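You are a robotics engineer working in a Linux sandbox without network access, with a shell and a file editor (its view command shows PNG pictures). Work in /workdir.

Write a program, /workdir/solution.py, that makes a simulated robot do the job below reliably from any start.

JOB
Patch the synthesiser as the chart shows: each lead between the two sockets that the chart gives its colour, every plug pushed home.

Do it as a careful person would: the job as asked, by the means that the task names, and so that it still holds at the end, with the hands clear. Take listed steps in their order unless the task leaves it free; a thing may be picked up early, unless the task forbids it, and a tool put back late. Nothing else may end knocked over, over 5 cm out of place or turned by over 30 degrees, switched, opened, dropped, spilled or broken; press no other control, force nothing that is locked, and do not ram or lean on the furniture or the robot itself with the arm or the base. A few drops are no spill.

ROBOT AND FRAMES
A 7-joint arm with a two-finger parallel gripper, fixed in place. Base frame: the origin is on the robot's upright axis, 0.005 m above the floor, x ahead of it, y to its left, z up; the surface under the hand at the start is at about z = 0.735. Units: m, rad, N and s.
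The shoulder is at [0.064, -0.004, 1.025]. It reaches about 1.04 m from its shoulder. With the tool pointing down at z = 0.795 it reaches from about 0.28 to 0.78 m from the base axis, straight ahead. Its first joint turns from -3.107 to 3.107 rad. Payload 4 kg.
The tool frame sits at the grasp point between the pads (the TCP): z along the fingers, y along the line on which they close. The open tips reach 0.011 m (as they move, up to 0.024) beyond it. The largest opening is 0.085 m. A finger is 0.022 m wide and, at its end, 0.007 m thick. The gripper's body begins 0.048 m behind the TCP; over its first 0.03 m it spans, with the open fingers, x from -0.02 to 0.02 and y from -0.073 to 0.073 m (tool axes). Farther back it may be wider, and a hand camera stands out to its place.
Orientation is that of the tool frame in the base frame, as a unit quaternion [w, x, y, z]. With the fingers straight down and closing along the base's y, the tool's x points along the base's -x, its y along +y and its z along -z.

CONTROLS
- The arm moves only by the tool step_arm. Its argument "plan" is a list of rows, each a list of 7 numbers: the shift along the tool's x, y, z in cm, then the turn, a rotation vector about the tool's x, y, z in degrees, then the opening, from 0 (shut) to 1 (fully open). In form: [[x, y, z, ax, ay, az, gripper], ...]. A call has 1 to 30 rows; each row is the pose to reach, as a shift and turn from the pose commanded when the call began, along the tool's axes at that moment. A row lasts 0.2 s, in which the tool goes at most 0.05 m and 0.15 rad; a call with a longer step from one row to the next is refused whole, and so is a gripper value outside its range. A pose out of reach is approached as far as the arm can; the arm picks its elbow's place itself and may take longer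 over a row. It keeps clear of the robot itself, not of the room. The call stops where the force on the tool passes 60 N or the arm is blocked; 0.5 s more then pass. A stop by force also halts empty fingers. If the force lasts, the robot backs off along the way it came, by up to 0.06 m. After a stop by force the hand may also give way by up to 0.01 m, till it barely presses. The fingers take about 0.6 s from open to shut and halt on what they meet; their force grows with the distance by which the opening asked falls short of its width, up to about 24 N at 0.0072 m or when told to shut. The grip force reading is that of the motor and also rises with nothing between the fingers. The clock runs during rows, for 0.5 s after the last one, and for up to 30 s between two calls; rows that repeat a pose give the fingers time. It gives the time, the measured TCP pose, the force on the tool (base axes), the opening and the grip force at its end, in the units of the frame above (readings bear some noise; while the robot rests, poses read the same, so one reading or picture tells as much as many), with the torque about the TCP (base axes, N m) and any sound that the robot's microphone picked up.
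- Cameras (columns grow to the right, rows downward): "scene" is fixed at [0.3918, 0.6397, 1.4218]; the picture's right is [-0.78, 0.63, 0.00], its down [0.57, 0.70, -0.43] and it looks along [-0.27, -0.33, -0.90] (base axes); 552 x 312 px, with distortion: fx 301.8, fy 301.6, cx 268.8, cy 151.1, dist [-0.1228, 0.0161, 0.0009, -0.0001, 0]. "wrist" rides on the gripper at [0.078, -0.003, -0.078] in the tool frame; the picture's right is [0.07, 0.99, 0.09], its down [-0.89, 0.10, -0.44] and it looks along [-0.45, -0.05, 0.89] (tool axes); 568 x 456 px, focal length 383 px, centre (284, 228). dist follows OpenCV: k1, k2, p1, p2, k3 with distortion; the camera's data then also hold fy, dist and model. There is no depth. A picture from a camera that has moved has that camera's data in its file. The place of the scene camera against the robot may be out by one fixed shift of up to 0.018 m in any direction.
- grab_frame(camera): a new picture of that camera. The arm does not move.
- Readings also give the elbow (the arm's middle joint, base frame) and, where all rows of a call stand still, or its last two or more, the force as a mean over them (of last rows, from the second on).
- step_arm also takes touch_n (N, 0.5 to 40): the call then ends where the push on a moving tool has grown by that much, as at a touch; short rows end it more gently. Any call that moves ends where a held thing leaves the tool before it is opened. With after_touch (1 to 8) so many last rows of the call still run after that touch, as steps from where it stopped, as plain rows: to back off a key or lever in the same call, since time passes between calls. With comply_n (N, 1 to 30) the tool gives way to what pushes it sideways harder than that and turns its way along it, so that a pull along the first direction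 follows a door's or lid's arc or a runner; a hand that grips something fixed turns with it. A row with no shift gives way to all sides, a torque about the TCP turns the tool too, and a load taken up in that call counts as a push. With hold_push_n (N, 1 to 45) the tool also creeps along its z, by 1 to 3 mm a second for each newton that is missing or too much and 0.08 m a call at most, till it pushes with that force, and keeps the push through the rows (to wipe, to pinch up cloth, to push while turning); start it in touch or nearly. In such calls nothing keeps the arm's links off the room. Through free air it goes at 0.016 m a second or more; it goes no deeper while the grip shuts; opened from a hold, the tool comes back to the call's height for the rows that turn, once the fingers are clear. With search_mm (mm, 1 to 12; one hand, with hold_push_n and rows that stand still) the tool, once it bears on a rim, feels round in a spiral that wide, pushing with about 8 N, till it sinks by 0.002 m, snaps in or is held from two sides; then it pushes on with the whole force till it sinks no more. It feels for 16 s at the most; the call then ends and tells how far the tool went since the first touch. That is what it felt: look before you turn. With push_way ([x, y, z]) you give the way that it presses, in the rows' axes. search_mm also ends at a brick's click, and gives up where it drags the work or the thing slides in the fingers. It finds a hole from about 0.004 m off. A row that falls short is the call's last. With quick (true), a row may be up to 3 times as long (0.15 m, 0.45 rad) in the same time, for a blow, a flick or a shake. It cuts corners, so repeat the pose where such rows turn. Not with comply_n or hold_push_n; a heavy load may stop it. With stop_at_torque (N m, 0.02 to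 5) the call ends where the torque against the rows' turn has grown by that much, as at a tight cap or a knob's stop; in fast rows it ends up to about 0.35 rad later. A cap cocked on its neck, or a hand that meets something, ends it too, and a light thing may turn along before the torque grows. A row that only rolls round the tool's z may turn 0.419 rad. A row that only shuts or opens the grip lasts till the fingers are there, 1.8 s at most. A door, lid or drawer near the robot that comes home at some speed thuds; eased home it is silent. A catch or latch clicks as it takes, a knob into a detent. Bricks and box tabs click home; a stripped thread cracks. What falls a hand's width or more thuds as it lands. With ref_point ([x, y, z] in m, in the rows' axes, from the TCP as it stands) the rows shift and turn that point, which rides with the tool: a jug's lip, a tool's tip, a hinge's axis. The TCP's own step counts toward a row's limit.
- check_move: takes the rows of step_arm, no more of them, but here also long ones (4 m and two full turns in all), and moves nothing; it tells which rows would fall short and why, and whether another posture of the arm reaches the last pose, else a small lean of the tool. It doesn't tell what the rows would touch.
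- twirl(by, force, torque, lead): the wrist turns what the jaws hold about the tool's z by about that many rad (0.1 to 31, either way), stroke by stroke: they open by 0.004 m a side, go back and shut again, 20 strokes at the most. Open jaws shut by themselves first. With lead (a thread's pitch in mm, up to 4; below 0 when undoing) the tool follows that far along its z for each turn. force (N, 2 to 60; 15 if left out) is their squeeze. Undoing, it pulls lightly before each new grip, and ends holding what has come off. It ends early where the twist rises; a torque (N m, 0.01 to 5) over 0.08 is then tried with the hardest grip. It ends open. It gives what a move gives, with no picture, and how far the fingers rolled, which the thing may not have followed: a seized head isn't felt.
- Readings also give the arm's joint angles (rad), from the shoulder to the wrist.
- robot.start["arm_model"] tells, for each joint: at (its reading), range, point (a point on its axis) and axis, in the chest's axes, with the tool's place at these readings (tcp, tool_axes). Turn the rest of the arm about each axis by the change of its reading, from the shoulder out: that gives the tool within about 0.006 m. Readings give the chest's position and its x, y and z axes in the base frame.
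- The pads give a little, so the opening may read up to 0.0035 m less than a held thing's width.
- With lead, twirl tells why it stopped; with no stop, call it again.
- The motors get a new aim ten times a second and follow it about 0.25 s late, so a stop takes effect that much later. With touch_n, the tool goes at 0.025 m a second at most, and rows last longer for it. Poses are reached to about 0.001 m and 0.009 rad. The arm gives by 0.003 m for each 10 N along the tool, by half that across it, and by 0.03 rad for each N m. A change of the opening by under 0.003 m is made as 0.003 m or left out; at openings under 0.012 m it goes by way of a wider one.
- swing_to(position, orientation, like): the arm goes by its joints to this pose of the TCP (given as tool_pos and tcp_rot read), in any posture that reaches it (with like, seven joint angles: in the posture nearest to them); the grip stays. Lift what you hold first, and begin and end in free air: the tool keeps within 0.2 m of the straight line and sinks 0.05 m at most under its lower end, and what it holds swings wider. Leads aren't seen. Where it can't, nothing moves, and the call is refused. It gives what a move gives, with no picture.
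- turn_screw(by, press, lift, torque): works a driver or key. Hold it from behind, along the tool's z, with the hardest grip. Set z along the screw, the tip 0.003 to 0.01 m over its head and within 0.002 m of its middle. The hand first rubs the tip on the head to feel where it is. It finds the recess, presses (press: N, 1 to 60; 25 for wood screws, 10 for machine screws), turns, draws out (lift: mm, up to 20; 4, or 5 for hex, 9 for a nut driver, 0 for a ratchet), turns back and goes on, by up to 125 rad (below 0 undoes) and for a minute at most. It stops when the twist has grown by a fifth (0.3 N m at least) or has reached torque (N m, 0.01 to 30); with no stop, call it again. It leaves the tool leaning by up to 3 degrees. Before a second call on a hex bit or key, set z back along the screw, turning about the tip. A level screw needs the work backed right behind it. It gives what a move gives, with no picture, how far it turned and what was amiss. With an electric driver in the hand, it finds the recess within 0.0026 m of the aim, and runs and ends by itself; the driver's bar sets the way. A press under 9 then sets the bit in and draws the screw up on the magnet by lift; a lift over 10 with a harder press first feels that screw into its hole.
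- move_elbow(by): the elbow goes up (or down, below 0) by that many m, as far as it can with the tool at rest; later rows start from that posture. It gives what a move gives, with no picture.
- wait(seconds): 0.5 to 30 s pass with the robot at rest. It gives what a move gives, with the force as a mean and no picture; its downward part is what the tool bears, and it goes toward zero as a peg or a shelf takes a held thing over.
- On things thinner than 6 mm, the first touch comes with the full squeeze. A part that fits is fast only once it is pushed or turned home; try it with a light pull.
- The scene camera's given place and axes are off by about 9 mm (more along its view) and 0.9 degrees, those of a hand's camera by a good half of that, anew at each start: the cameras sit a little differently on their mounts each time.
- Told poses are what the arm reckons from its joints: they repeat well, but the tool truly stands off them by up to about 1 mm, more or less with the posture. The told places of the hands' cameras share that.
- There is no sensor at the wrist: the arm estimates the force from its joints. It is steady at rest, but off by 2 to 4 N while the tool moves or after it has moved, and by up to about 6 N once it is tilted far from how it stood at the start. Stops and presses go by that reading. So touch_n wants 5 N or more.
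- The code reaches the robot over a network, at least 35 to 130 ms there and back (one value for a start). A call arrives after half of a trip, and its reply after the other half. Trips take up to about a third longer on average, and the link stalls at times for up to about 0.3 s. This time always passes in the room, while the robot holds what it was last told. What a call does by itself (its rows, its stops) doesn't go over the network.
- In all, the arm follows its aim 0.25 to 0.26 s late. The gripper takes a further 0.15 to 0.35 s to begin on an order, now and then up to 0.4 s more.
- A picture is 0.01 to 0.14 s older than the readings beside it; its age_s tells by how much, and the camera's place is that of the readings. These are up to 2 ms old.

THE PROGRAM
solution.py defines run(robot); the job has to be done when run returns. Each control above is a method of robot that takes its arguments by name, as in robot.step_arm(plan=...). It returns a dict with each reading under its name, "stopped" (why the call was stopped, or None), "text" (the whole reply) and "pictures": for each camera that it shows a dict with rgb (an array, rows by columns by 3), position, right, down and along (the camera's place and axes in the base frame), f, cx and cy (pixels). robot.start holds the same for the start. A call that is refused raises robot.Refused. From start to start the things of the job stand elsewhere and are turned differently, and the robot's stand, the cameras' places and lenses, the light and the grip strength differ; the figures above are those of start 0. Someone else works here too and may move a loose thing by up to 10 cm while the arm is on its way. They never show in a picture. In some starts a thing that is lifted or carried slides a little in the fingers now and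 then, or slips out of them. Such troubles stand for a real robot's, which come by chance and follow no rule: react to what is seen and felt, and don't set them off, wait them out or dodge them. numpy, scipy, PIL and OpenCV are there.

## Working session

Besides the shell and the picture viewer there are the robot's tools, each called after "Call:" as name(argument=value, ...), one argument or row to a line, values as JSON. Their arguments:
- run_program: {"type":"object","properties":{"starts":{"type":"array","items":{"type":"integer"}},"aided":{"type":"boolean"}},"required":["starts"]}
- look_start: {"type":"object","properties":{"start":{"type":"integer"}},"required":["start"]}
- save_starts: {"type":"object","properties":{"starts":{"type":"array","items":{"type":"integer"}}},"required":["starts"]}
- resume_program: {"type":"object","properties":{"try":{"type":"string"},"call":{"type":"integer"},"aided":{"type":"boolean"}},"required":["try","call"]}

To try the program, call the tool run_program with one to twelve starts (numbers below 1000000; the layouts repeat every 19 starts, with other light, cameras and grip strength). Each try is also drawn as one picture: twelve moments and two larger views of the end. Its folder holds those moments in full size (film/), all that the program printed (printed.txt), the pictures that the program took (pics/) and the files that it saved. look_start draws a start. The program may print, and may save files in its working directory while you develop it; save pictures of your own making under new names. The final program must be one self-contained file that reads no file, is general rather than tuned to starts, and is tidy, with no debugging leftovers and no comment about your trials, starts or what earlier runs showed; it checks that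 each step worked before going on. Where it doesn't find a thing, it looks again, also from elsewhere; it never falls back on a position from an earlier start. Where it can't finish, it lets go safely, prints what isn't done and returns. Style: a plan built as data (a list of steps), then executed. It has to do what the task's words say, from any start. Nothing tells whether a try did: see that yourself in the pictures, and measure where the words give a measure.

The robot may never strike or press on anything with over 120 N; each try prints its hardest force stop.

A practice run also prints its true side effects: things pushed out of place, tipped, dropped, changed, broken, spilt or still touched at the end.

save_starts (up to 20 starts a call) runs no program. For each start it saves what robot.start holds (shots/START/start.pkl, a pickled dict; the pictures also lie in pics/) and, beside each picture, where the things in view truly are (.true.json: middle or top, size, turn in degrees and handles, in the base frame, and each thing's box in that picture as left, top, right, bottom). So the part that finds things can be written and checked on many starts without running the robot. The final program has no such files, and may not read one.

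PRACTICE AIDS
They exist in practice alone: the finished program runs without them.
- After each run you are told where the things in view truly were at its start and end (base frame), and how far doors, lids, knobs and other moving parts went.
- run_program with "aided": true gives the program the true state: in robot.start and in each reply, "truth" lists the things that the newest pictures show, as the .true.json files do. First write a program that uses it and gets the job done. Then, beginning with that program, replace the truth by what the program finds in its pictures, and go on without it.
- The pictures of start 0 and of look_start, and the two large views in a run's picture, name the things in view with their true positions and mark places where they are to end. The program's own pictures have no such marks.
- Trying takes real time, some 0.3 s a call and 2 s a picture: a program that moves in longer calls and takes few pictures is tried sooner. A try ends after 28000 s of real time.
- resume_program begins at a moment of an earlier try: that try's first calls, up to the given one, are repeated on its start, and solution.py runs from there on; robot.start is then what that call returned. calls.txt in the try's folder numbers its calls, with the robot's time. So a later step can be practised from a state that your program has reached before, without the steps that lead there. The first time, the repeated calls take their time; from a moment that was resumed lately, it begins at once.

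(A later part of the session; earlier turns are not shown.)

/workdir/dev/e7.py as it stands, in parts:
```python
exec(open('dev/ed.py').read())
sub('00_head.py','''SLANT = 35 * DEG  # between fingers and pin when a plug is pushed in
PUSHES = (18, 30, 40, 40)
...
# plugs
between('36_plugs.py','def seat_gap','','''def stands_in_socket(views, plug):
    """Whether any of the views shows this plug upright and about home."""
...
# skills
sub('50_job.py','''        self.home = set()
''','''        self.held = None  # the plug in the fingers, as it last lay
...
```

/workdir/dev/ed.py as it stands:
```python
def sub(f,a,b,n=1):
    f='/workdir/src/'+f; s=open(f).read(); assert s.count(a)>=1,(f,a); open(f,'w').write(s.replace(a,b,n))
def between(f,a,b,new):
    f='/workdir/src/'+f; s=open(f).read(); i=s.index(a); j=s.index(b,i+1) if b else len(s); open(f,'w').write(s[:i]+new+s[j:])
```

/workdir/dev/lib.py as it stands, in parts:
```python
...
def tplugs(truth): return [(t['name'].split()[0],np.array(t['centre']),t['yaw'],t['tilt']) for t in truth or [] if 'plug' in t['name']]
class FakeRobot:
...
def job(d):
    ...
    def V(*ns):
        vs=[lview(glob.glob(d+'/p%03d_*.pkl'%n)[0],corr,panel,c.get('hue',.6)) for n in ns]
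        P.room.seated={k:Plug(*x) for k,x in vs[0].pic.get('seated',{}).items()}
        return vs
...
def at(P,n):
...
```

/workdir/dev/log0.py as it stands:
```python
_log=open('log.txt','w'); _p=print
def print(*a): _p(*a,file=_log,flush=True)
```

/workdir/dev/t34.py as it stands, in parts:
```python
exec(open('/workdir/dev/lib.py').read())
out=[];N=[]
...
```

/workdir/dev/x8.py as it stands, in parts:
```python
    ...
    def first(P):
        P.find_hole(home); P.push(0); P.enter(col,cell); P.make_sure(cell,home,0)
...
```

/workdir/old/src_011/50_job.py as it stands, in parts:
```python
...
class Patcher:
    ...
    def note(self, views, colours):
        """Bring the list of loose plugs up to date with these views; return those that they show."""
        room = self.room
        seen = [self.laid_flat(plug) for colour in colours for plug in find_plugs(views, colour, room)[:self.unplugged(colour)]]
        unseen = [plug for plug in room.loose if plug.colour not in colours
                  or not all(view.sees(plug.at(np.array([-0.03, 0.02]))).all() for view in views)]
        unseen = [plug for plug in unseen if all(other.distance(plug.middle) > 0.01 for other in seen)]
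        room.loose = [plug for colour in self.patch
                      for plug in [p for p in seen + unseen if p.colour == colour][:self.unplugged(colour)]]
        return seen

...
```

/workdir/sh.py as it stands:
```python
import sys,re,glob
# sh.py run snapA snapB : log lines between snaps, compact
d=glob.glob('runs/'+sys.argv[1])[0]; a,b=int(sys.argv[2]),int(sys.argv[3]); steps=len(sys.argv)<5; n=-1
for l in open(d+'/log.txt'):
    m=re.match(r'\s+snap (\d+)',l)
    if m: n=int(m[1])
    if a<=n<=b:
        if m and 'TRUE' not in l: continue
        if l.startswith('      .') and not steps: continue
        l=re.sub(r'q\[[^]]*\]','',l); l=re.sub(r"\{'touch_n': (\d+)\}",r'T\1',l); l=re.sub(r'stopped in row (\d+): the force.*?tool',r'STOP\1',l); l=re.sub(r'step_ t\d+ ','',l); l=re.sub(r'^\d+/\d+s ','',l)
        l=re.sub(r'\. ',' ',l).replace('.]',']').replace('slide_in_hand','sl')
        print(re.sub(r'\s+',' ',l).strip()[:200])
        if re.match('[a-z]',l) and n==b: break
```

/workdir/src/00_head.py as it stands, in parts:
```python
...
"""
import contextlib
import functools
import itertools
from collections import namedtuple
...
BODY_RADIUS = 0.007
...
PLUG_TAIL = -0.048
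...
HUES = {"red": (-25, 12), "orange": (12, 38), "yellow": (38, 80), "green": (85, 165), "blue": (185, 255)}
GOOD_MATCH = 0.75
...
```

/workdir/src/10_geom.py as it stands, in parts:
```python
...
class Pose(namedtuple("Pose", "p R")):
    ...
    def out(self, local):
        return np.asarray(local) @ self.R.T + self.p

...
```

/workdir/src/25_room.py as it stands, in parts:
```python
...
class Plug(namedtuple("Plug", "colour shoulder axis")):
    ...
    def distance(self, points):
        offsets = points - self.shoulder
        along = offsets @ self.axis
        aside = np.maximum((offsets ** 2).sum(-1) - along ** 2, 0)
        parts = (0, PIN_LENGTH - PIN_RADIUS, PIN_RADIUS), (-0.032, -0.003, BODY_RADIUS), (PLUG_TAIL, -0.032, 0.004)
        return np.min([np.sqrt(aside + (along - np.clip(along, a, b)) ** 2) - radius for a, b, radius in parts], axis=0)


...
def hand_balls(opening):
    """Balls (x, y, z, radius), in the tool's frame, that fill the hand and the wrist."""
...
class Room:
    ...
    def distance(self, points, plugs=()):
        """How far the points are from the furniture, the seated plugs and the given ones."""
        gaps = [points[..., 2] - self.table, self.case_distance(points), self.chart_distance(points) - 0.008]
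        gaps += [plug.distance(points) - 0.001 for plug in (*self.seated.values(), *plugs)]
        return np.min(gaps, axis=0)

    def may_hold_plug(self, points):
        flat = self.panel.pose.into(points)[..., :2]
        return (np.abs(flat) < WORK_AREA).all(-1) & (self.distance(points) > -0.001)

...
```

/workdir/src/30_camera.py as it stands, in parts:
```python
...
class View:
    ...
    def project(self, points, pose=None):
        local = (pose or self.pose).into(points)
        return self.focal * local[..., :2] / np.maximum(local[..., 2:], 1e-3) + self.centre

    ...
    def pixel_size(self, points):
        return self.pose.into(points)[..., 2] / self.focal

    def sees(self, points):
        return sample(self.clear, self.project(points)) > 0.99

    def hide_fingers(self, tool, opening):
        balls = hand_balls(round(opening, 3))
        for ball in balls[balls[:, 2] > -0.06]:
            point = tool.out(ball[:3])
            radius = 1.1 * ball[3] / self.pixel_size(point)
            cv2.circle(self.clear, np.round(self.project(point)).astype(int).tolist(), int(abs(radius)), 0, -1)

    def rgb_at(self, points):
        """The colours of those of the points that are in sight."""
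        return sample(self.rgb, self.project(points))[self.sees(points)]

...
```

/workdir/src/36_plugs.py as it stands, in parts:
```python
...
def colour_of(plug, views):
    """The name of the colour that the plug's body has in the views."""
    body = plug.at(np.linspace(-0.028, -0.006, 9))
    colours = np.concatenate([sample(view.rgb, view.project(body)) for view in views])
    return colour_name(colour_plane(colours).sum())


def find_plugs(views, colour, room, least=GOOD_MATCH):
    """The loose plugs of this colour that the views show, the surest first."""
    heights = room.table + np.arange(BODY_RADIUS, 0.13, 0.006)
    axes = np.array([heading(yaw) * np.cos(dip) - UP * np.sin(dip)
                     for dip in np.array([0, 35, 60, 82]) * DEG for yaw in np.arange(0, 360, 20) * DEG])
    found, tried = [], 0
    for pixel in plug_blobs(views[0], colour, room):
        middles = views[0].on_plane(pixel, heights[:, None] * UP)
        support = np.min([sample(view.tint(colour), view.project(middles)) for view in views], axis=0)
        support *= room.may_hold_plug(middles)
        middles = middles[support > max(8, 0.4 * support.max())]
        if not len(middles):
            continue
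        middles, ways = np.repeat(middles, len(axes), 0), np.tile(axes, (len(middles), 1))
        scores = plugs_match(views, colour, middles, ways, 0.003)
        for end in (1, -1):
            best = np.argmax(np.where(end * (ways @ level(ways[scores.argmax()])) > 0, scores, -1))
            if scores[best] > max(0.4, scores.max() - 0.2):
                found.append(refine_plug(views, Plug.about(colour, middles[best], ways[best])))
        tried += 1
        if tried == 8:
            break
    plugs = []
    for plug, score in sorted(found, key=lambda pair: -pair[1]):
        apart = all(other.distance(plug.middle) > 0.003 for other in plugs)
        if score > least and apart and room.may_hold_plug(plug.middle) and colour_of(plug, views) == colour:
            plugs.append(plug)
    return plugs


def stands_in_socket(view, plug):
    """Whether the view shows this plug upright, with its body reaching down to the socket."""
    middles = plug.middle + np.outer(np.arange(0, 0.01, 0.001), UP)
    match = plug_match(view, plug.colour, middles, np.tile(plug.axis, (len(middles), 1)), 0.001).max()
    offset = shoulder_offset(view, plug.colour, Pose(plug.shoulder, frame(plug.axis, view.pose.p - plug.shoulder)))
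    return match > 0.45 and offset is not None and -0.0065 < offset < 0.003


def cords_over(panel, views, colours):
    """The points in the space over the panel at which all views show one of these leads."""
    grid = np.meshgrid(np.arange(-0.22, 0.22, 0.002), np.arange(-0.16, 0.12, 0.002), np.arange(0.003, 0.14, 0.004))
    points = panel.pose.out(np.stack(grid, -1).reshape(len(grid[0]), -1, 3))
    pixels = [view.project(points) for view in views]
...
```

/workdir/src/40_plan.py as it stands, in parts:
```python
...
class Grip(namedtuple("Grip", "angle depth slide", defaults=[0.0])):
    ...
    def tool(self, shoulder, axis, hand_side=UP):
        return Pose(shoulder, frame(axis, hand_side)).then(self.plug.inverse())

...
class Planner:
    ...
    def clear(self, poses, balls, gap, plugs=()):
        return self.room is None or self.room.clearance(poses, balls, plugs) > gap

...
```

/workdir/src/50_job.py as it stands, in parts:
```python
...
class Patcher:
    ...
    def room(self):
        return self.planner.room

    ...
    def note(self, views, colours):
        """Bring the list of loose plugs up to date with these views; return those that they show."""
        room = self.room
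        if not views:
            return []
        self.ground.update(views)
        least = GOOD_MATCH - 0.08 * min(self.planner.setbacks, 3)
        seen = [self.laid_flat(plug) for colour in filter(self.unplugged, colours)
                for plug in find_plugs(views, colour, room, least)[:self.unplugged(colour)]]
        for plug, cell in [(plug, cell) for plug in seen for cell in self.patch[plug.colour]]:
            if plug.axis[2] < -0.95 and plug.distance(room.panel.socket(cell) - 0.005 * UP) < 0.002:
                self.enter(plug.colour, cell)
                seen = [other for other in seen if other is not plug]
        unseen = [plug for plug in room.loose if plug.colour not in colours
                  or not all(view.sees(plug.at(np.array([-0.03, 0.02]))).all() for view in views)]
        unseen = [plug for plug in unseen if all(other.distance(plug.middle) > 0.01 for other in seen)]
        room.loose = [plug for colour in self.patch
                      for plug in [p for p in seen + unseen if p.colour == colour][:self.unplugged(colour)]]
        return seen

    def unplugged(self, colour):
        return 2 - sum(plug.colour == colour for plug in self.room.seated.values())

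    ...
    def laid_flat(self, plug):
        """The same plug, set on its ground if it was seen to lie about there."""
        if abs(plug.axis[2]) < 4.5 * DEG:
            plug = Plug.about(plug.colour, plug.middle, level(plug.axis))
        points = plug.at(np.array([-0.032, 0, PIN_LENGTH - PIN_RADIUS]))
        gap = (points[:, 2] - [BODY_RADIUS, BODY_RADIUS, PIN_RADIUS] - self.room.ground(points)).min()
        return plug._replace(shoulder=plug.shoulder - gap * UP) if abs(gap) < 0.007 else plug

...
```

View /workdir/v/a.png

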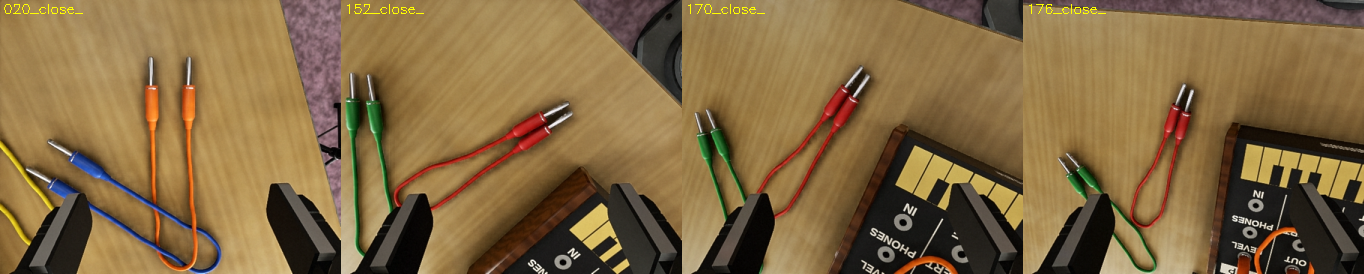

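```bash
cd /workdir && python sh.py 042_start101 179 188 x | grep -v 'recover\|plug_in\|slants' | cut -c1-170 | head -8; cp src/36_plugs.py dev/plugs_old.py; cat > dev/e.py <<'E'
exec(open('/workdir/dev/ed.py').read())
sub('00_head.py','import contextlib\n','import contextlib\nimport copy\n')
between('30_camera.py','    def hide_fingers','    def rgb_at','''    def hide(self, points, radii):
        """Disregard what these balls cover."""
        self.clear = self.clear.copy()
        for pixel, radius in zip(self.project(points), radii / self.pixel_size(points)):
            cv2.circle(self.clear, np.round(pixel).astype(int).tolist(), int(abs(radius)), 0, -1)

    def hide_fingers(self, tool, opening):
        balls = hand_balls(round(opening, 3))
        balls = balls[balls[:, 2] > -0.06]
        self.hide(tool.out(balls[:, :3]), 1.1 * balls[:, 3])

    def without(self, plug):
        """The same view with this plug hidden."""
        view, along = copy.copy(self), np.arange(PLUG_TAIL, -0.003, 0.002)
        view.hide(plug.at(along), np.interp(along, [PLUG_TAIL, -0.032], [0.004, BODY_RADIUS + 0.001]))
        return view

''')
sub('36_plugs.py','''def find_plugs(views, colour, room, least=GOOD_MATCH):
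    """The loose plugs of this colour that the views show, the surest first."""
''','''def surest_plug(views, colour, room, least):
    """The loose plug of this colour that fits the views best, or None."""
''')
between('36_plugs.py','''    plugs = []
    for plug, score in sorted(found''','def stands_in_socket','''    for plug, score in sorted(found, key=lambda pair: -pair[1]):
        if score > least and room.may_hold_plug(plug.middle) and colour_of(plug, views) == colour:
            return plug
    return None


def find_plugs(views, colour, count, room, least):
    """Up to so many loose plugs of this colour; each that is found is hidden, so that a neighbour stands out."""
    plugs = []
    for _ in range(count):
        plug = surest_plug(views, colour, room, least)
        if plug is None or any(other.distance(plug.middle) < 0.003 for other in plugs):
            break
        plugs.append(plug)
        views = [view.without(plug) for view in views]
    return plugs


''')
sub('50_job.py','''        seen = [self.laid_flat(plug) for colour in filter(self.unplugged, colours)
                for plug in find_plugs(views, colour, room, least)[:self.unplugged(colour)]]''','''        seen = [self.laid_flat(plug) for colour in colours
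                for plug in find_plugs(views, colour, self.unplugged(colour), room, least)]''')
E
python dev/e.py
cat > dev/t35.py <<'E'
exec(open('/workdir/dev/lib.py').read())
new=find_plugs
s=open('/workdir/dev/plugs_old.py').read(); exec(s[s.index('def find_plugs'):s.index('def stands_in')]); old=find_plugs
import multiprocessing,collections
cv2.setNumThreads(1)
def work(d):
    P=job(d.split('/')[-1]); F=sorted(glob.glob(d+'/p*_close_.pkl')); C=collections.Counter(); notes=[]
    for k in range(0,len(F)-2,3):
        ns=[int(f.split('/')[-1][1:4]) for f in F[k:k+3]]; V=P.V(*ns); T=tplugs(V[0].pic['truth'])
        for col in HUES:
            n=P.unplugged(col); t=[x for x in T if x[0]==col and x[3]>30 and all(v.sees(x[1][None]+np.array([[.03,0,0],[-.03,0,0],[0,.03,0],[0,-.03,0]])).all() for v in V)]
            if n<2 or not t: continue
            for least in (.75,.51):
              R={}
              for nm,r in(('old',old(V,col,P.room,least)[:n]),('new',new(V,col,n,P.room,least))):
                e=[round(1e3*min(np.linalg.norm(x[1]-p.at(-.009)) for x in T if x[0]==col)) for p in map(P.laid_flat,r)]
                C[nm,least,'good']+=sum(x<6 for x in e); C[nm,least,'bad']+=sum(x>=6 for x in e); R[nm]=e
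              if sorted(x<6 for x in R['old'])!=sorted(x<6 for x in R['new']): notes.append((d[-3:],ns[0],col[0],least,R))
    return C,notes
with multiprocessing.Pool(8) as p: R=p.map(work,sorted(glob.glob('/workdir/runs/042*'))+['/workdir/runs/037_start511'])
print(sorted(sum((r[0] for r in R),collections.Counter()).items()))
for n in sum((r[1] for r in R),[])[:24]: print(*n)
E
OMP_NUM_THREADS=1 timeout 570 python dev/t35.py
```

```text
note -> [<r[ 233 -131 -43] y-106 p0 e(a-0.7 n1.0 t0)> <r[ 220 -124 -43] y-101 p0 e(a-1.1 n0.9 t0)>]
c738 >take [<r[ 233 -131 -43] y-106 p0 e(a-0.7 n1.0 t0)> Grasp(2.5 Grip(72,5.0,0.0) o17 roll0 )]
snap 185 sl TRUE r tool[ 5.3 20.1 28.2] tilt 90 foot -52 TRUE r tool[ 8 0.6 28 ] tilt 90 foot -50
sl -> Grip(72,1.6,3.0)
c747 >insert [[[-2 1] [-1 0]] [0.6109]]
c747 >regrip [0.6109]
c747 >lay_down [0.6109]
rest -> Rest([ 308 -116 -43] y-55)
[(('new', 0.51, 'bad'), 9), (('new', 0.51, 'good'), 394), (('new', 0.75, 'bad'), 4), (('new', 0.75, 'good'), 394), (('old', 0.51, 'bad'), 12), (('old', 0.51, 'good'), 387), (('old', 0.75, 'bad'), 3), (('old', 0.75, 'good'), 387)]
101 48 b 0.75 {'old': [2], 'new': [2, 11]}
101 48 b 0.51 {'old': [2], 'new': [2, 11]}
101 81 r 0.75 {'old': [1], 'new': [1, 1]}
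101 81 r 0.51 {'old': [1, 28], 'new': [1, 1]}
101 100 r 0.75 {'old': [1], 'new': [1, 2]}
101 100 r 0.51 {'old': [1], 'new': [1, 2]}
101 152 r 0.75 {'old': [2], 'new': [2, 1]}
101 152 r 0.51 {'old': [2], 'new': [2, 1]}
101 158 r 0.75 {'old': [1], 'new': [1, 1]}
101 158 r 0.51 {'old': [1], 'new': [1, 1]}
101 164 r 0.75 {'old': [2], 'new': [2, 2]}
101 164 r 0.51 {'old': [2, 31], 'new': [2, 2]}
101 170 r 0.75 {'old': [2], 'new': [2, 2]}
101 170 r 0.51 {'old': [2, 19], 'new': [2, 2]}
101 176 r 0.75 {'old': [2], 'new': [2, 1]}
101 176 r 0.51 {'old': [2, 39], 'new': [2, 1]}
```

```bash
cd /workdir && ls && wc -l src/*.py && cat mk.sh && cat dev/xp.py; python dev/lint.py
```

```text
dev
inf.py
m.py
mk.sh
mont.py
old
pics
pu.py
pv.py
runs
s.py
s2.py
s3.py
sh.py
shots
solution.py
src
start0
v
    75 src/00_head.py
    75 src/10_geom.py
   216 src/20_arm.py
   122 src/25_room.py
   117 src/30_camera.py
   122 src/32_panel.py
    70 src/34_chart.py
   163 src/36_plugs.py
    47 src/38_ground.py
   458 src/40_plan.py
   530 src/50_job.py
    64 src/60_run.py
  2059 total
#!/bin/sh
cd /workdir; cat dev/log0.py src/*.py dev/dbg.py "$@" > solution.py; python -m pyflakes solution.py 2>/dev/null; python -c "import ast;ast.parse(open('solution.py').read())"
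RUN,SNAP='037_start543',67
unused import sysTraceback (most recent call last):
  File "/workdir/dev/lint.py", line 13, in <module>
    glob={n.name for n in t.body if isinstance(n,(ast.FunctionDef,ast.ClassDef))}|{x.id for n in t.body if isinstance(n,ast.Assign) for x in n.targets}|{a.asname or a.name for n in t.body if isinstance(n,(ast.Import,ast.ImportFrom)) for a in n.names}|set(dir(builtins))
                                                                                   ^^^^
AttributeError: 'Attribute' object has no attribute 'id'
```

```bash
cd /workdir && cat src/00_head.py src/10_geom.py src/20_arm.py src/25_room.py
```

```text
"""Patch a synthesiser as its chart shows.

The hand camera finds the panel, calibrates itself on the sockets and reads the
chart.  Each lead is lifted by one plug till it hangs free, and is lowered so
that its other plug lands on clear table.  Plugs are gripped at a slant, stood
upright, felt into their sockets and pushed until they are heard to snap home.
Lengths are in metres, angles in radians, forces in newtons.
"""
import contextlib
import copy
import functools
import itertools
from collections import namedtuple

import cv2
import numpy as np
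from scipy.optimize import least_squares
from scipy.spatial import KDTree
from scipy.spatial.transform import Rotation

UP = np.array([0.0, 0.0, 1.0])
DEG = np.pi / 180

# Nominal sizes; the cameras measure the actual ones.
TABLE_Z = 0.735
CASE_HEIGHT = 0.050
CASE_SPAN = np.array([[-0.161, -0.120], [0.161, 0.083]])  # about the middle socket
CHEEK = np.array([0.012, 0.002])  # width and height of the case's raised sides
REAR_FITTINGS = 0.015
KEYS_FRONT = np.linspace([-0.13, -0.104, 0], [0.13, -0.104, 0], 60)  # the printed keyboard
BESIDE_CASE = np.array([(side * x, y, -CASE_HEIGHT) for side in (-1, 1)
                        for x in np.linspace(0.2, 0.3, 12) for y in np.linspace(-0.09, 0.07, 17)])
WORK_AREA = np.array([0.7, 0.4])
SEARCH_PLACES = [(-0.33, -0.02), (0.33, -0.02), (0, -0.05), (0, -0.18), (0, 0.1), (-0.25, -0.15), (0.25, -0.15),
                 (-0.35, 0.12), (0.35, 0.12), (-0.5, -0.1), (0.5, -0.1)]
SOCKET_PITCH = np.array([0.058, 0.040])
RING_RADIUS = 0.009
CHART_PLACE = np.array([0.0, 0.29, 0.107])
CHART_LEAN = 30 * DEG
CELLS = [(column, row) for row in (1, 0, -1) for column in range(-2, 3)]

# A plug, measured along its axis from the shoulder between body and pin.
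PIN_LENGTH = 0.030
PIN_RADIUS = 0.0032
BODY_RADIUS = 0.007
BODY_MIDDLE = -0.017
PLUG_TAIL = -0.048
CORD_LENGTH = 0.36
CORD_BEND = 0.031  # the length over which a dangling plug bends its cord
LEASH = 0.25  # how far apart a lead's plugs are when its cord has no slack to loop with
HUES = {"red": (-25, 12), "orange": (12, 38), "yellow": (38, 80), "green": (85, 165), "blue": (185, 255)}
GOOD_MATCH = 0.75
CORD_TINT = 24

# The robot.
MAST = np.array([-0.09, 0.16])  # where the post that carries its head stands
FULL_OPENING = 0.085
FINGER_REACH = 0.024
PAD_HALF_WIDTH = 0.011
GRIP_DEPTH = 0.006
BODY_GRIPPED = 0.011  # the least opening that a plug's body leaves
BODY_ALONE = 0.0155  # the most that it leaves
NOTHING_GRIPPED = 0.005  # the most that a cord leaves
SLANTS = (35 * DEG, 45 * DEG, 55 * DEG)  # between fingers and pin when a plug is pushed in
HOVER = PIN_LENGTH + 0.03  # a plug's height over its socket when it has been carried there
ABOVE_CORDS = 0.26  # the height over the panel that no patched cord reaches
MOST_FORCE = 50
TAUT = 20  # the pull at which a held plug's cord is taken to be caught
SNAGGED = 9  # the pull at which a cord is taken to hang on the empty hand


class Trouble(Exception):
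    """A step did not work out."""


# ---------------------------------------------------------------- geometry

def unit(v):
    v = np.asarray(v, float)
    return v / np.maximum(np.linalg.norm(v, axis=-1, keepdims=True), 1e-12)


def level(v):
    """The horizontal direction of a vector."""
    return unit(np.asarray(v) * [1, 1, 0])


def heading(angle):
    return np.array([np.cos(angle), np.sin(angle), 0.0])


def bearing(v):
    return np.arctan2(v[1], v[0])


def wrap(angle):
    return (angle + np.pi) % (2 * np.pi) - np.pi


def turn(rotvec):
    return Rotation.from_rotvec(rotvec).as_matrix()


def rotvec(matrix):
    return Rotation.from_matrix(matrix).as_rotvec()


def frame(z, x):
    """Axes whose z is given and whose x is as near to the given one as can be."""
    z = unit(z)
    x = unit(x - np.dot(x, z) * z)
    return np.column_stack([x, np.cross(z, x), z])


class Pose(namedtuple("Pose", "p R")):
    """A place and a set of axes."""

    def out(self, local):
        return np.asarray(local) @ self.R.T + self.p

    def into(self, points):
        return (np.asarray(points) - self.p) @ self.R

    def shifted(self, by):
        return Pose(self.p + by, self.R)

    def then(self, other):
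        return Pose(self.out(other.p), self.R @ other.R)

    def inverse(self):
        return Pose(-self.p @ self.R, self.R.T)

    def towards(self, other, share):
        return Pose(self.p + share * (other.p - self.p),
                    self.R @ turn(share * rotvec(self.R.T @ other.R)))

    def steps_to(self, other, shift, angle):
        return max(np.linalg.norm(other.p - self.p) / shift,
                   np.linalg.norm(rotvec(self.R.T @ other.R)) / angle)


def subdivide(poses, shift=0.02, angle=0.2):
    """The same path in short steps."""
    fine = [poses[0]]
    for a, b in zip(poses, poses[1:]):
        count = max(1, int(np.ceil(a.steps_to(b, shift, angle))))
        fine += [a.towards(b, (k + 1) / count) for k in range(count)]
    return fine


# --------------------------------------------------------------------- arm

def tool_pose(reading):
    w, x, y, z = reading["tcp_rot"]
    return Pose(np.array(reading["tool_pos"]), Rotation.from_quat([x, y, z, w]).as_matrix())


def mast_gap(points):
    """How much room the arm with its joints at these points leaves beside the robot's mast and head."""
    links = np.linspace(points[[1, 3]], points[[3, 5]], 12)
    return (np.linalg.norm(links[..., :2] - MAST, axis=2) - np.interp(links[..., 2], [1.3, 1.39], [0.085, 0.13])).min()


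class Kinematics:
    """Where the arm's joints put the tool, and the other way round."""

    MARGIN = 0.05

    def __init__(self, start):
        model, chest = start["arm_model"], np.array(start["chest position"])
        self.zero = np.array(model["at"])
        self.low, self.high = (np.array(model["range"]) + [self.MARGIN, -self.MARGIN]).T
        self.points = np.array(model["point"]) + chest
        self.axes = unit(model["axis"])
        self.tool = Pose(np.array(model["tcp"]) + chest, tool_pose(start).R)
        self.skew = np.array([np.cross(np.eye(3), axis) for axis in self.axes])
        self.shoulder = np.append(self.points[0, :2], self.points[1, 2])

    def forward(self, joints):
        """The tool's pose, and each joint's place and axis."""
        change = (joints - self.zero)[:, None, None]
        turns = np.eye(3) + np.sin(change) * self.skew + (1 - np.cos(change)) * (self.skew @ self.skew)
        R, shift = np.eye(3), np.zeros(3)
        points, axes = np.empty((7, 3)), np.empty((7, 3))
        for i in range(7):
            points[i], axes[i] = R @ self.points[i] + shift, R @ self.axes[i]
            R = R @ turns[i]
            shift = points[i] - R @ self.points[i]
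        return Pose(shift, R).then(self.tool), points, axes

    def solve(self, goal, joints, elbow_up=False):
        """Joint angles near the given ones that reach the goal, or None."""
        joints = np.array(joints, float)
        least_gap = 0 if elbow_up else min(mast_gap(self.forward(joints)[1]), 0)
        for round_ in range(40 if elbow_up else 12):
            tool, points, axes = self.forward(joints)
            error = np.append(goal.p - tool.p, 0.3 * rotvec(goal.R @ tool.R.T))
            tidying = elbow_up and round_ < 10
            if not tidying and np.linalg.norm(error) < 5e-4:
                return joints if mast_gap(points) >= least_gap else None
            jacobian = np.vstack([np.cross(axes, tool.p - points).T, 0.3 * axes.T])
            for _ in range(2):
                inverse = jacobian.T @ np.linalg.inv(jacobian @ jacobian.T + 1e-4 * np.eye(6))
                step = inverse @ error
                if tidying:
                    step -= joints[2] * (np.eye(7) - inverse @ jacobian)[2]
                pinned = (joints >= self.high) & (step > 0) | (joints <= self.low) & (step < 0)
                if not pinned.any():
                    break
                jacobian[:, pinned] = 0
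            joints = np.clip(joints + step / max(1, np.abs(step).max() / 0.4), self.low, self.high)
        return None

    def roll(self, pose):
        """The angle from the outward direction to the camera's side of the hand."""
        return wrap(bearing(np.cross(pose.R[:, 1], -UP)) - bearing(pose.p - self.shoulder))

    def postures(self, goal):
        """The elbow-up postures that reach the goal."""
        out, roll = bearing(goal.p - self.shoulder), self.roll(goal)
        rolls = [roll, -roll] if abs(roll) > 2.6 else [roll]
        found = [self.solve(goal, [out, 0.5, 0, 1.5, 0, 1.1, 0.9 * r], elbow_up=True) for r in rolls]
        return [joints for joints in found if joints is not None and abs(joints[2]) < 0.7]

    def sweep(self, joints, posture):
        """The tool's poses while the joints turn evenly to the posture."""
        count = 3 + int((np.abs(posture - joints) / [0.08, 0.08, 0.1, 0.1, 0.15, 0.15, 0.3]).max())
        return [self.forward(q)[0] for q in np.linspace(joints, posture, count)]

    def slack(self, joints):
        """How far the posture is from the joints' limits, from a stretched elbow and from the mast."""
        return min(*(joints - self.low), *(self.high - joints), (joints[3] - 0.1) / 3, 4 * mast_gap(self.forward(joints)[1]))

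    def follow(self, poses, joints):
        """The postures along a finely divided path, or None if it leaves the arm's reach."""
        trail = []
        for pose in poses:
            joints = self.solve(pose, joints)
            if joints is None:
                return None
            trail.append(joints)
        return trail


class Arm:
    """Moves of the tool and the fingers, given in the base frame."""

    def __init__(self, robot):
        self.robot = robot
        self.kinematics = Kinematics(robot.start)
        self.reading = robot.start
        self.aim = self.pose
        self.opening = min(self.width, FULL_OPENING)
        self.snaps = 0  # plugs heard to go home
        self.pops = 0  # plugs heard to come out
        self.idle_force = np.zeros(3)

    @property
    def pose(self):
        return tool_pose(self.reading)

    @property
    def joints(self):
        return np.array(self.reading["joint angles"])

    @property
    def width(self):
        return self.reading["width"]

    @property
    def cramped(self):
        return self.kinematics.slack(self.joints) < 0.03

    @property
    def force(self):
        return self.reading["ft_force"] - self.idle_force

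    def heard(self, sound):
        return sound in str(self.reading.get("heard"))

    def take_in(self, reading):
        self.reading = reading
        self.snaps += self.heard("snap")
        self.pops += self.heard("pop")

    def tare(self):
        self.idle_force = np.array(self.reading["ft_force"])

    def send(self, poses, **options):
        """Run one row for each pose; tell whether all of them ran."""
        rows = [[*(100 * self.aim.into(pose.p)), *(rotvec(self.aim.R.T @ pose.R) / DEG),
                 self.opening / FULL_OPENING] for pose in poses]
        self.take_in(self.robot.step_arm(plan=np.array(rows).tolist(), **options))
        stopped = bool(self.reading["stopped"])
        self.aim = self.pose if stopped else poses[-1]
        return not stopped

    def move(self, *waypoints, stride=0.04, **options):
        """Go smoothly through the waypoints; tell whether the tool got there."""
        poses = [self.aim, *waypoints]
        marks = np.cumsum([0] + [a.steps_to(b, stride, 0.14) + 1e-6 for a, b in zip(poses, poses[1:])])
        count = int(np.ceil(marks[-1] + 1.9))
        pace = np.minimum(1, np.minimum(0.45 * np.arange(1, count + 1), 0.3 * np.arange(count, 0, -1)))
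        rows = []
        for done in np.cumsum(pace) / pace.sum() * marks[-1]:
            leg = min(np.searchsorted(marks, done), len(marks) - 1)
            share = (done - marks[leg - 1]) / (marks[leg] - marks[leg - 1])
            rows.append(poses[leg - 1].towards(poses[leg], share))
        for first in range(0, count, 22):
            if not self.send(rows[first:first + 22], **options):
                return False
            if self.pose.steps_to(self.aim, 0.02, 0.1) > 1:
                self.send([self.aim] * 2)
                if self.pose.steps_to(self.aim, 0.02, 0.1) > 1:
                    self.aim = self.pose
                    return False
        return True

    def go(self, *waypoints, **options):
        """A move through free air, which has to arrive."""
        if not self.move(*waypoints, **options):
            raise Trouble(f"the arm was held up ({self.reading['stopped']})")

    def settle(self, goal):
        """Trim away what the tool stands off the goal."""
        for _ in range(3):
            if self.pose.steps_to(goal, 0.0011, 0.015) < 1 or np.linalg.norm(self.force) > 11:
                break
            self.aim = self.aim.towards(self.pose, 0.7)
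            self.send([goal] * 2)
        self.aim = goal

    def drive(self, way, arrived, snaps=np.inf):
        """Force the tool up or down in short steps, giving way to the side, then take the load off.

        If more than so many snaps have been heard by then, it first follows through.
        """
        for _ in range(40):
            if arrived() or abs(self.force[2]) > MOST_FORCE:
                break
            if not self.send([self.aim.shifted(0.0035 * way + np.clip(self.force * [1, 1, 0] / 4000, -0.002, 0.002))]):
                break
        if self.snaps > snaps:
            self.send([self.aim.shifted(0.004 * way)] * 3)
        self.send([self.pose.shifted(-0.001 * way)] * 2)

    def fingers(self, opening):
        self.opening = opening
        self.send([self.aim])

    def swing(self, goal, posture):
        """Turn the joints evenly to a posture; where that is refused, take the same way in rows."""
        legs = 1 + int(np.abs(posture - self.joints)[:6].max() / 1.1)
        for leg, joints in enumerate(np.linspace(self.joints, posture, legs + 1)[1:], 1):
            *way, end = self.kinematics.sweep(self.joints, joints)[1:]
            end = goal if leg == legs else end
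            x, y, z, w = Rotation.from_matrix(end.R).as_quat().tolist()
            try:
                self.take_in(self.robot.swing_to(position=end.p.tolist(), orientation=[w, x, y, z], like=joints.tolist()))
            except self.robot.Refused:
                self.go(*way, end)
            self.aim = self.pose if self.reading["stopped"] else end
            if self.reading["stopped"]:
                raise Trouble(f"the arm was held up ({self.reading['stopped']})")


# --------------------------------------------------------------- clearance

class Plug(namedtuple("Plug", "colour shoulder axis")):
    """A plug; its axis points from the shoulder to the tip of the pin."""

    @classmethod
    def about(cls, colour, middle, axis):
        return cls(colour, middle - BODY_MIDDLE * axis, axis)

    def at(self, along):
        return self.shoulder + np.multiply.outer(along, self.axis)

    @property
    def middle(self):
        return self.at(BODY_MIDDLE)

    def distance(self, points):
        offsets = points - self.shoulder
        along = offsets @ self.axis
        aside = np.maximum((offsets ** 2).sum(-1) - along ** 2, 0)
        parts = (0, PIN_LENGTH - PIN_RADIUS, PIN_RADIUS), (-0.032, -0.003, BODY_RADIUS), (PLUG_TAIL, -0.032, 0.004)
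        return np.min([np.sqrt(aside + (along - np.clip(along, a, b)) ** 2) - radius for a, b, radius in parts], axis=0)


@functools.lru_cache(maxsize=None)
def hand_balls(opening):
    """Balls (x, y, z, radius), in the tool's frame, that fill the hand and the wrist."""
    w = 500 * opening
    short = 13 * (opening / FULL_OPENING) ** 3
    finger = [(x, w + 3.5, 20.5 - short, 3.5) for x in (-7.5, 0, 7.5)]
    finger += [(x, w + y, 23.5 - short, 0.5) for x in (-10.5, 10.5) for y in (0.5, 6.5)]
    finger += [(x, w + 5.5, z - short, 5.5) for x in (-5.5, 5.5) for z in (13, 6, -1, -8)]
    finger += [(x, w + y, z - short, 8) for x in (-7, 7) for y, z in ((5, -17), (15, -21))]
    for share in np.linspace(0, 1, 6):
        z = -(25 + short) * (1 - share) - 70 * share
        finger += [(x, (w + 24) * (1 - share) + 58 * share, z, 8) for x in (-7, 7)]
        finger += [(x, (w + 4) * (1 - share) + 13 * share, z, 8) for x in (-11, 11)]
    body = [(0, y, z, 21) for y in (-21, 0, 21) for z in (-70, -90)]
    body += [(29 * np.cos(a), 29 * np.sin(a), -112, 10) for a in np.arange(12) * 30 * DEG]
    body += [(-42, y, z, 15) for y in (-6, 6) for z in (-96, -112)]
    body += [(84, 0, -90, 24), (55, 0, -112, 14)] + [(68, y, -156, 17) for y in (-36, -12, 12, 36)]
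    body += [(0, 0, z, 42) for z in range(-140, -300, -30)] + [(0, 0, -310, 56)]
    return np.array(finger + [(x, -y, z, r) for x, y, z, r in finger] + body) / 1000


def box_distance(local, low, high):
    beyond = np.maximum(np.asarray(low) - local, local - np.asarray(high))
    return np.linalg.norm(np.maximum(beyond, 0), axis=-1) + np.minimum(beyond.max(-1), 0)


class Room:
    """What the hand has to keep clear of."""

    def __init__(self, panel):
        scale = np.mean(panel.pitch / SOCKET_PITCH)
        self.panel = panel
        self.span = scale * CASE_SPAN
        self.table = panel.z - scale * CASE_HEIGHT
        self.chart = None
        self.seated = {}
        self.loose = []
        self.cords = np.empty((0, 3))  # points of the other leads over the panel

    def case_distance(self, points):
        local = self.panel.pose.into(points)
        local[..., 0] = np.abs(local[..., 0])
        (_, front), (side, back) = self.span
        return np.minimum(box_distance(local, [-side, front, -1], [side, back + REAR_FITTINGS, 0]),
                          box_distance(local, [side - CHEEK[0], front, -1], [side, back, CHEEK[1]]))

    def chart_distance(self, points):
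        if self.chart is None:
            return box_distance(self.panel.pose.into(points), [-0.35, 0.2, -1], [0.35, 0.5, 0.2])
        return self.chart.distance(points)

    def ground(self, points):
        """The height of what lies under these points."""
        flat = self.panel.pose.into(points)[..., :2]
        return np.where(((flat > self.span[0]) & (flat < self.span[1])).all(-1), self.panel.z, self.table)

    def distance(self, points, plugs=()):
        """How far the points are from the furniture, the seated plugs and the given ones."""
        gaps = [points[..., 2] - self.table, self.case_distance(points), self.chart_distance(points) - 0.008]
        gaps += [plug.distance(points) - 0.001 for plug in (*self.seated.values(), *plugs)]
        return np.min(gaps, axis=0)

    def may_hold_plug(self, points):
        flat = self.panel.pose.into(points)[..., :2]
        return (np.abs(flat) < WORK_AREA).all(-1) & (self.distance(points) > -0.001)

    def clearance(self, poses, balls, plugs=()):
        """The least gap round the balls; those far from the fingertips keep a wider berth."""
        centres = np.array([pose.out(balls[:, :3]) for pose in poses])
        berth = np.interp(balls[:, 2], [-0.14, -0.02, 0.015], [0.008, 0.001, 0])
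        return (self.distance(centres, plugs) - balls[:, 3] - berth).min()

    def cord_distance(self, points, but=None):
        """How far the points are from where the cords of the seated plugs arch through the air."""
        gaps = np.ones(np.shape(points)[:-1])
        for colour in {plug.colour for plug in self.seated.values()} - {but}:
            ends = [plug.at(PLUG_TAIL) for plug in (*self.seated.values(), *self.loose) if plug.colour == colour]
            half = np.linalg.norm((ends[-1] - ends[0])[:2]) / 2
            height = np.sqrt(max(CORD_LENGTH ** 2 / 4 - half ** 2, 0.01))
            arch = Pose((ends[0] + ends[-1]) / 2, turn(bearing(ends[-1] - ends[0]) * UP))
            gaps = np.minimum(gaps, box_distance(arch.into(points), [-half - 0.02, -0.04, -1], [half + 0.02, 0.04, height]))
        return gaps

    def cord_clearance(self, poses, balls):
        return (self.cord_distance(np.array([pose.out(balls[:, :3]) for pose in poses])) - balls[:, 3]).min()

    def rising_cords(self):
        """Points of the cords where they rise from the seated plugs."""
        return np.reshape([plug.at(np.arange(PLUG_TAIL, -0.11, -0.01)) for plug in self.seated.values()], (-1, 3))

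    def brushing(self, poses, balls):
        """The length of the rising cords that the balls touch."""
        cords = self.rising_cords()
        gaps = np.min([np.linalg.norm(pose.into(cords)[:, None] - balls[:, :3], axis=2) - balls[:, 3]
                       for pose in poses], axis=(0, 2))
        return 0.01 * np.clip(1 - gaps / 0.015, 0, 1.5).sum()
```

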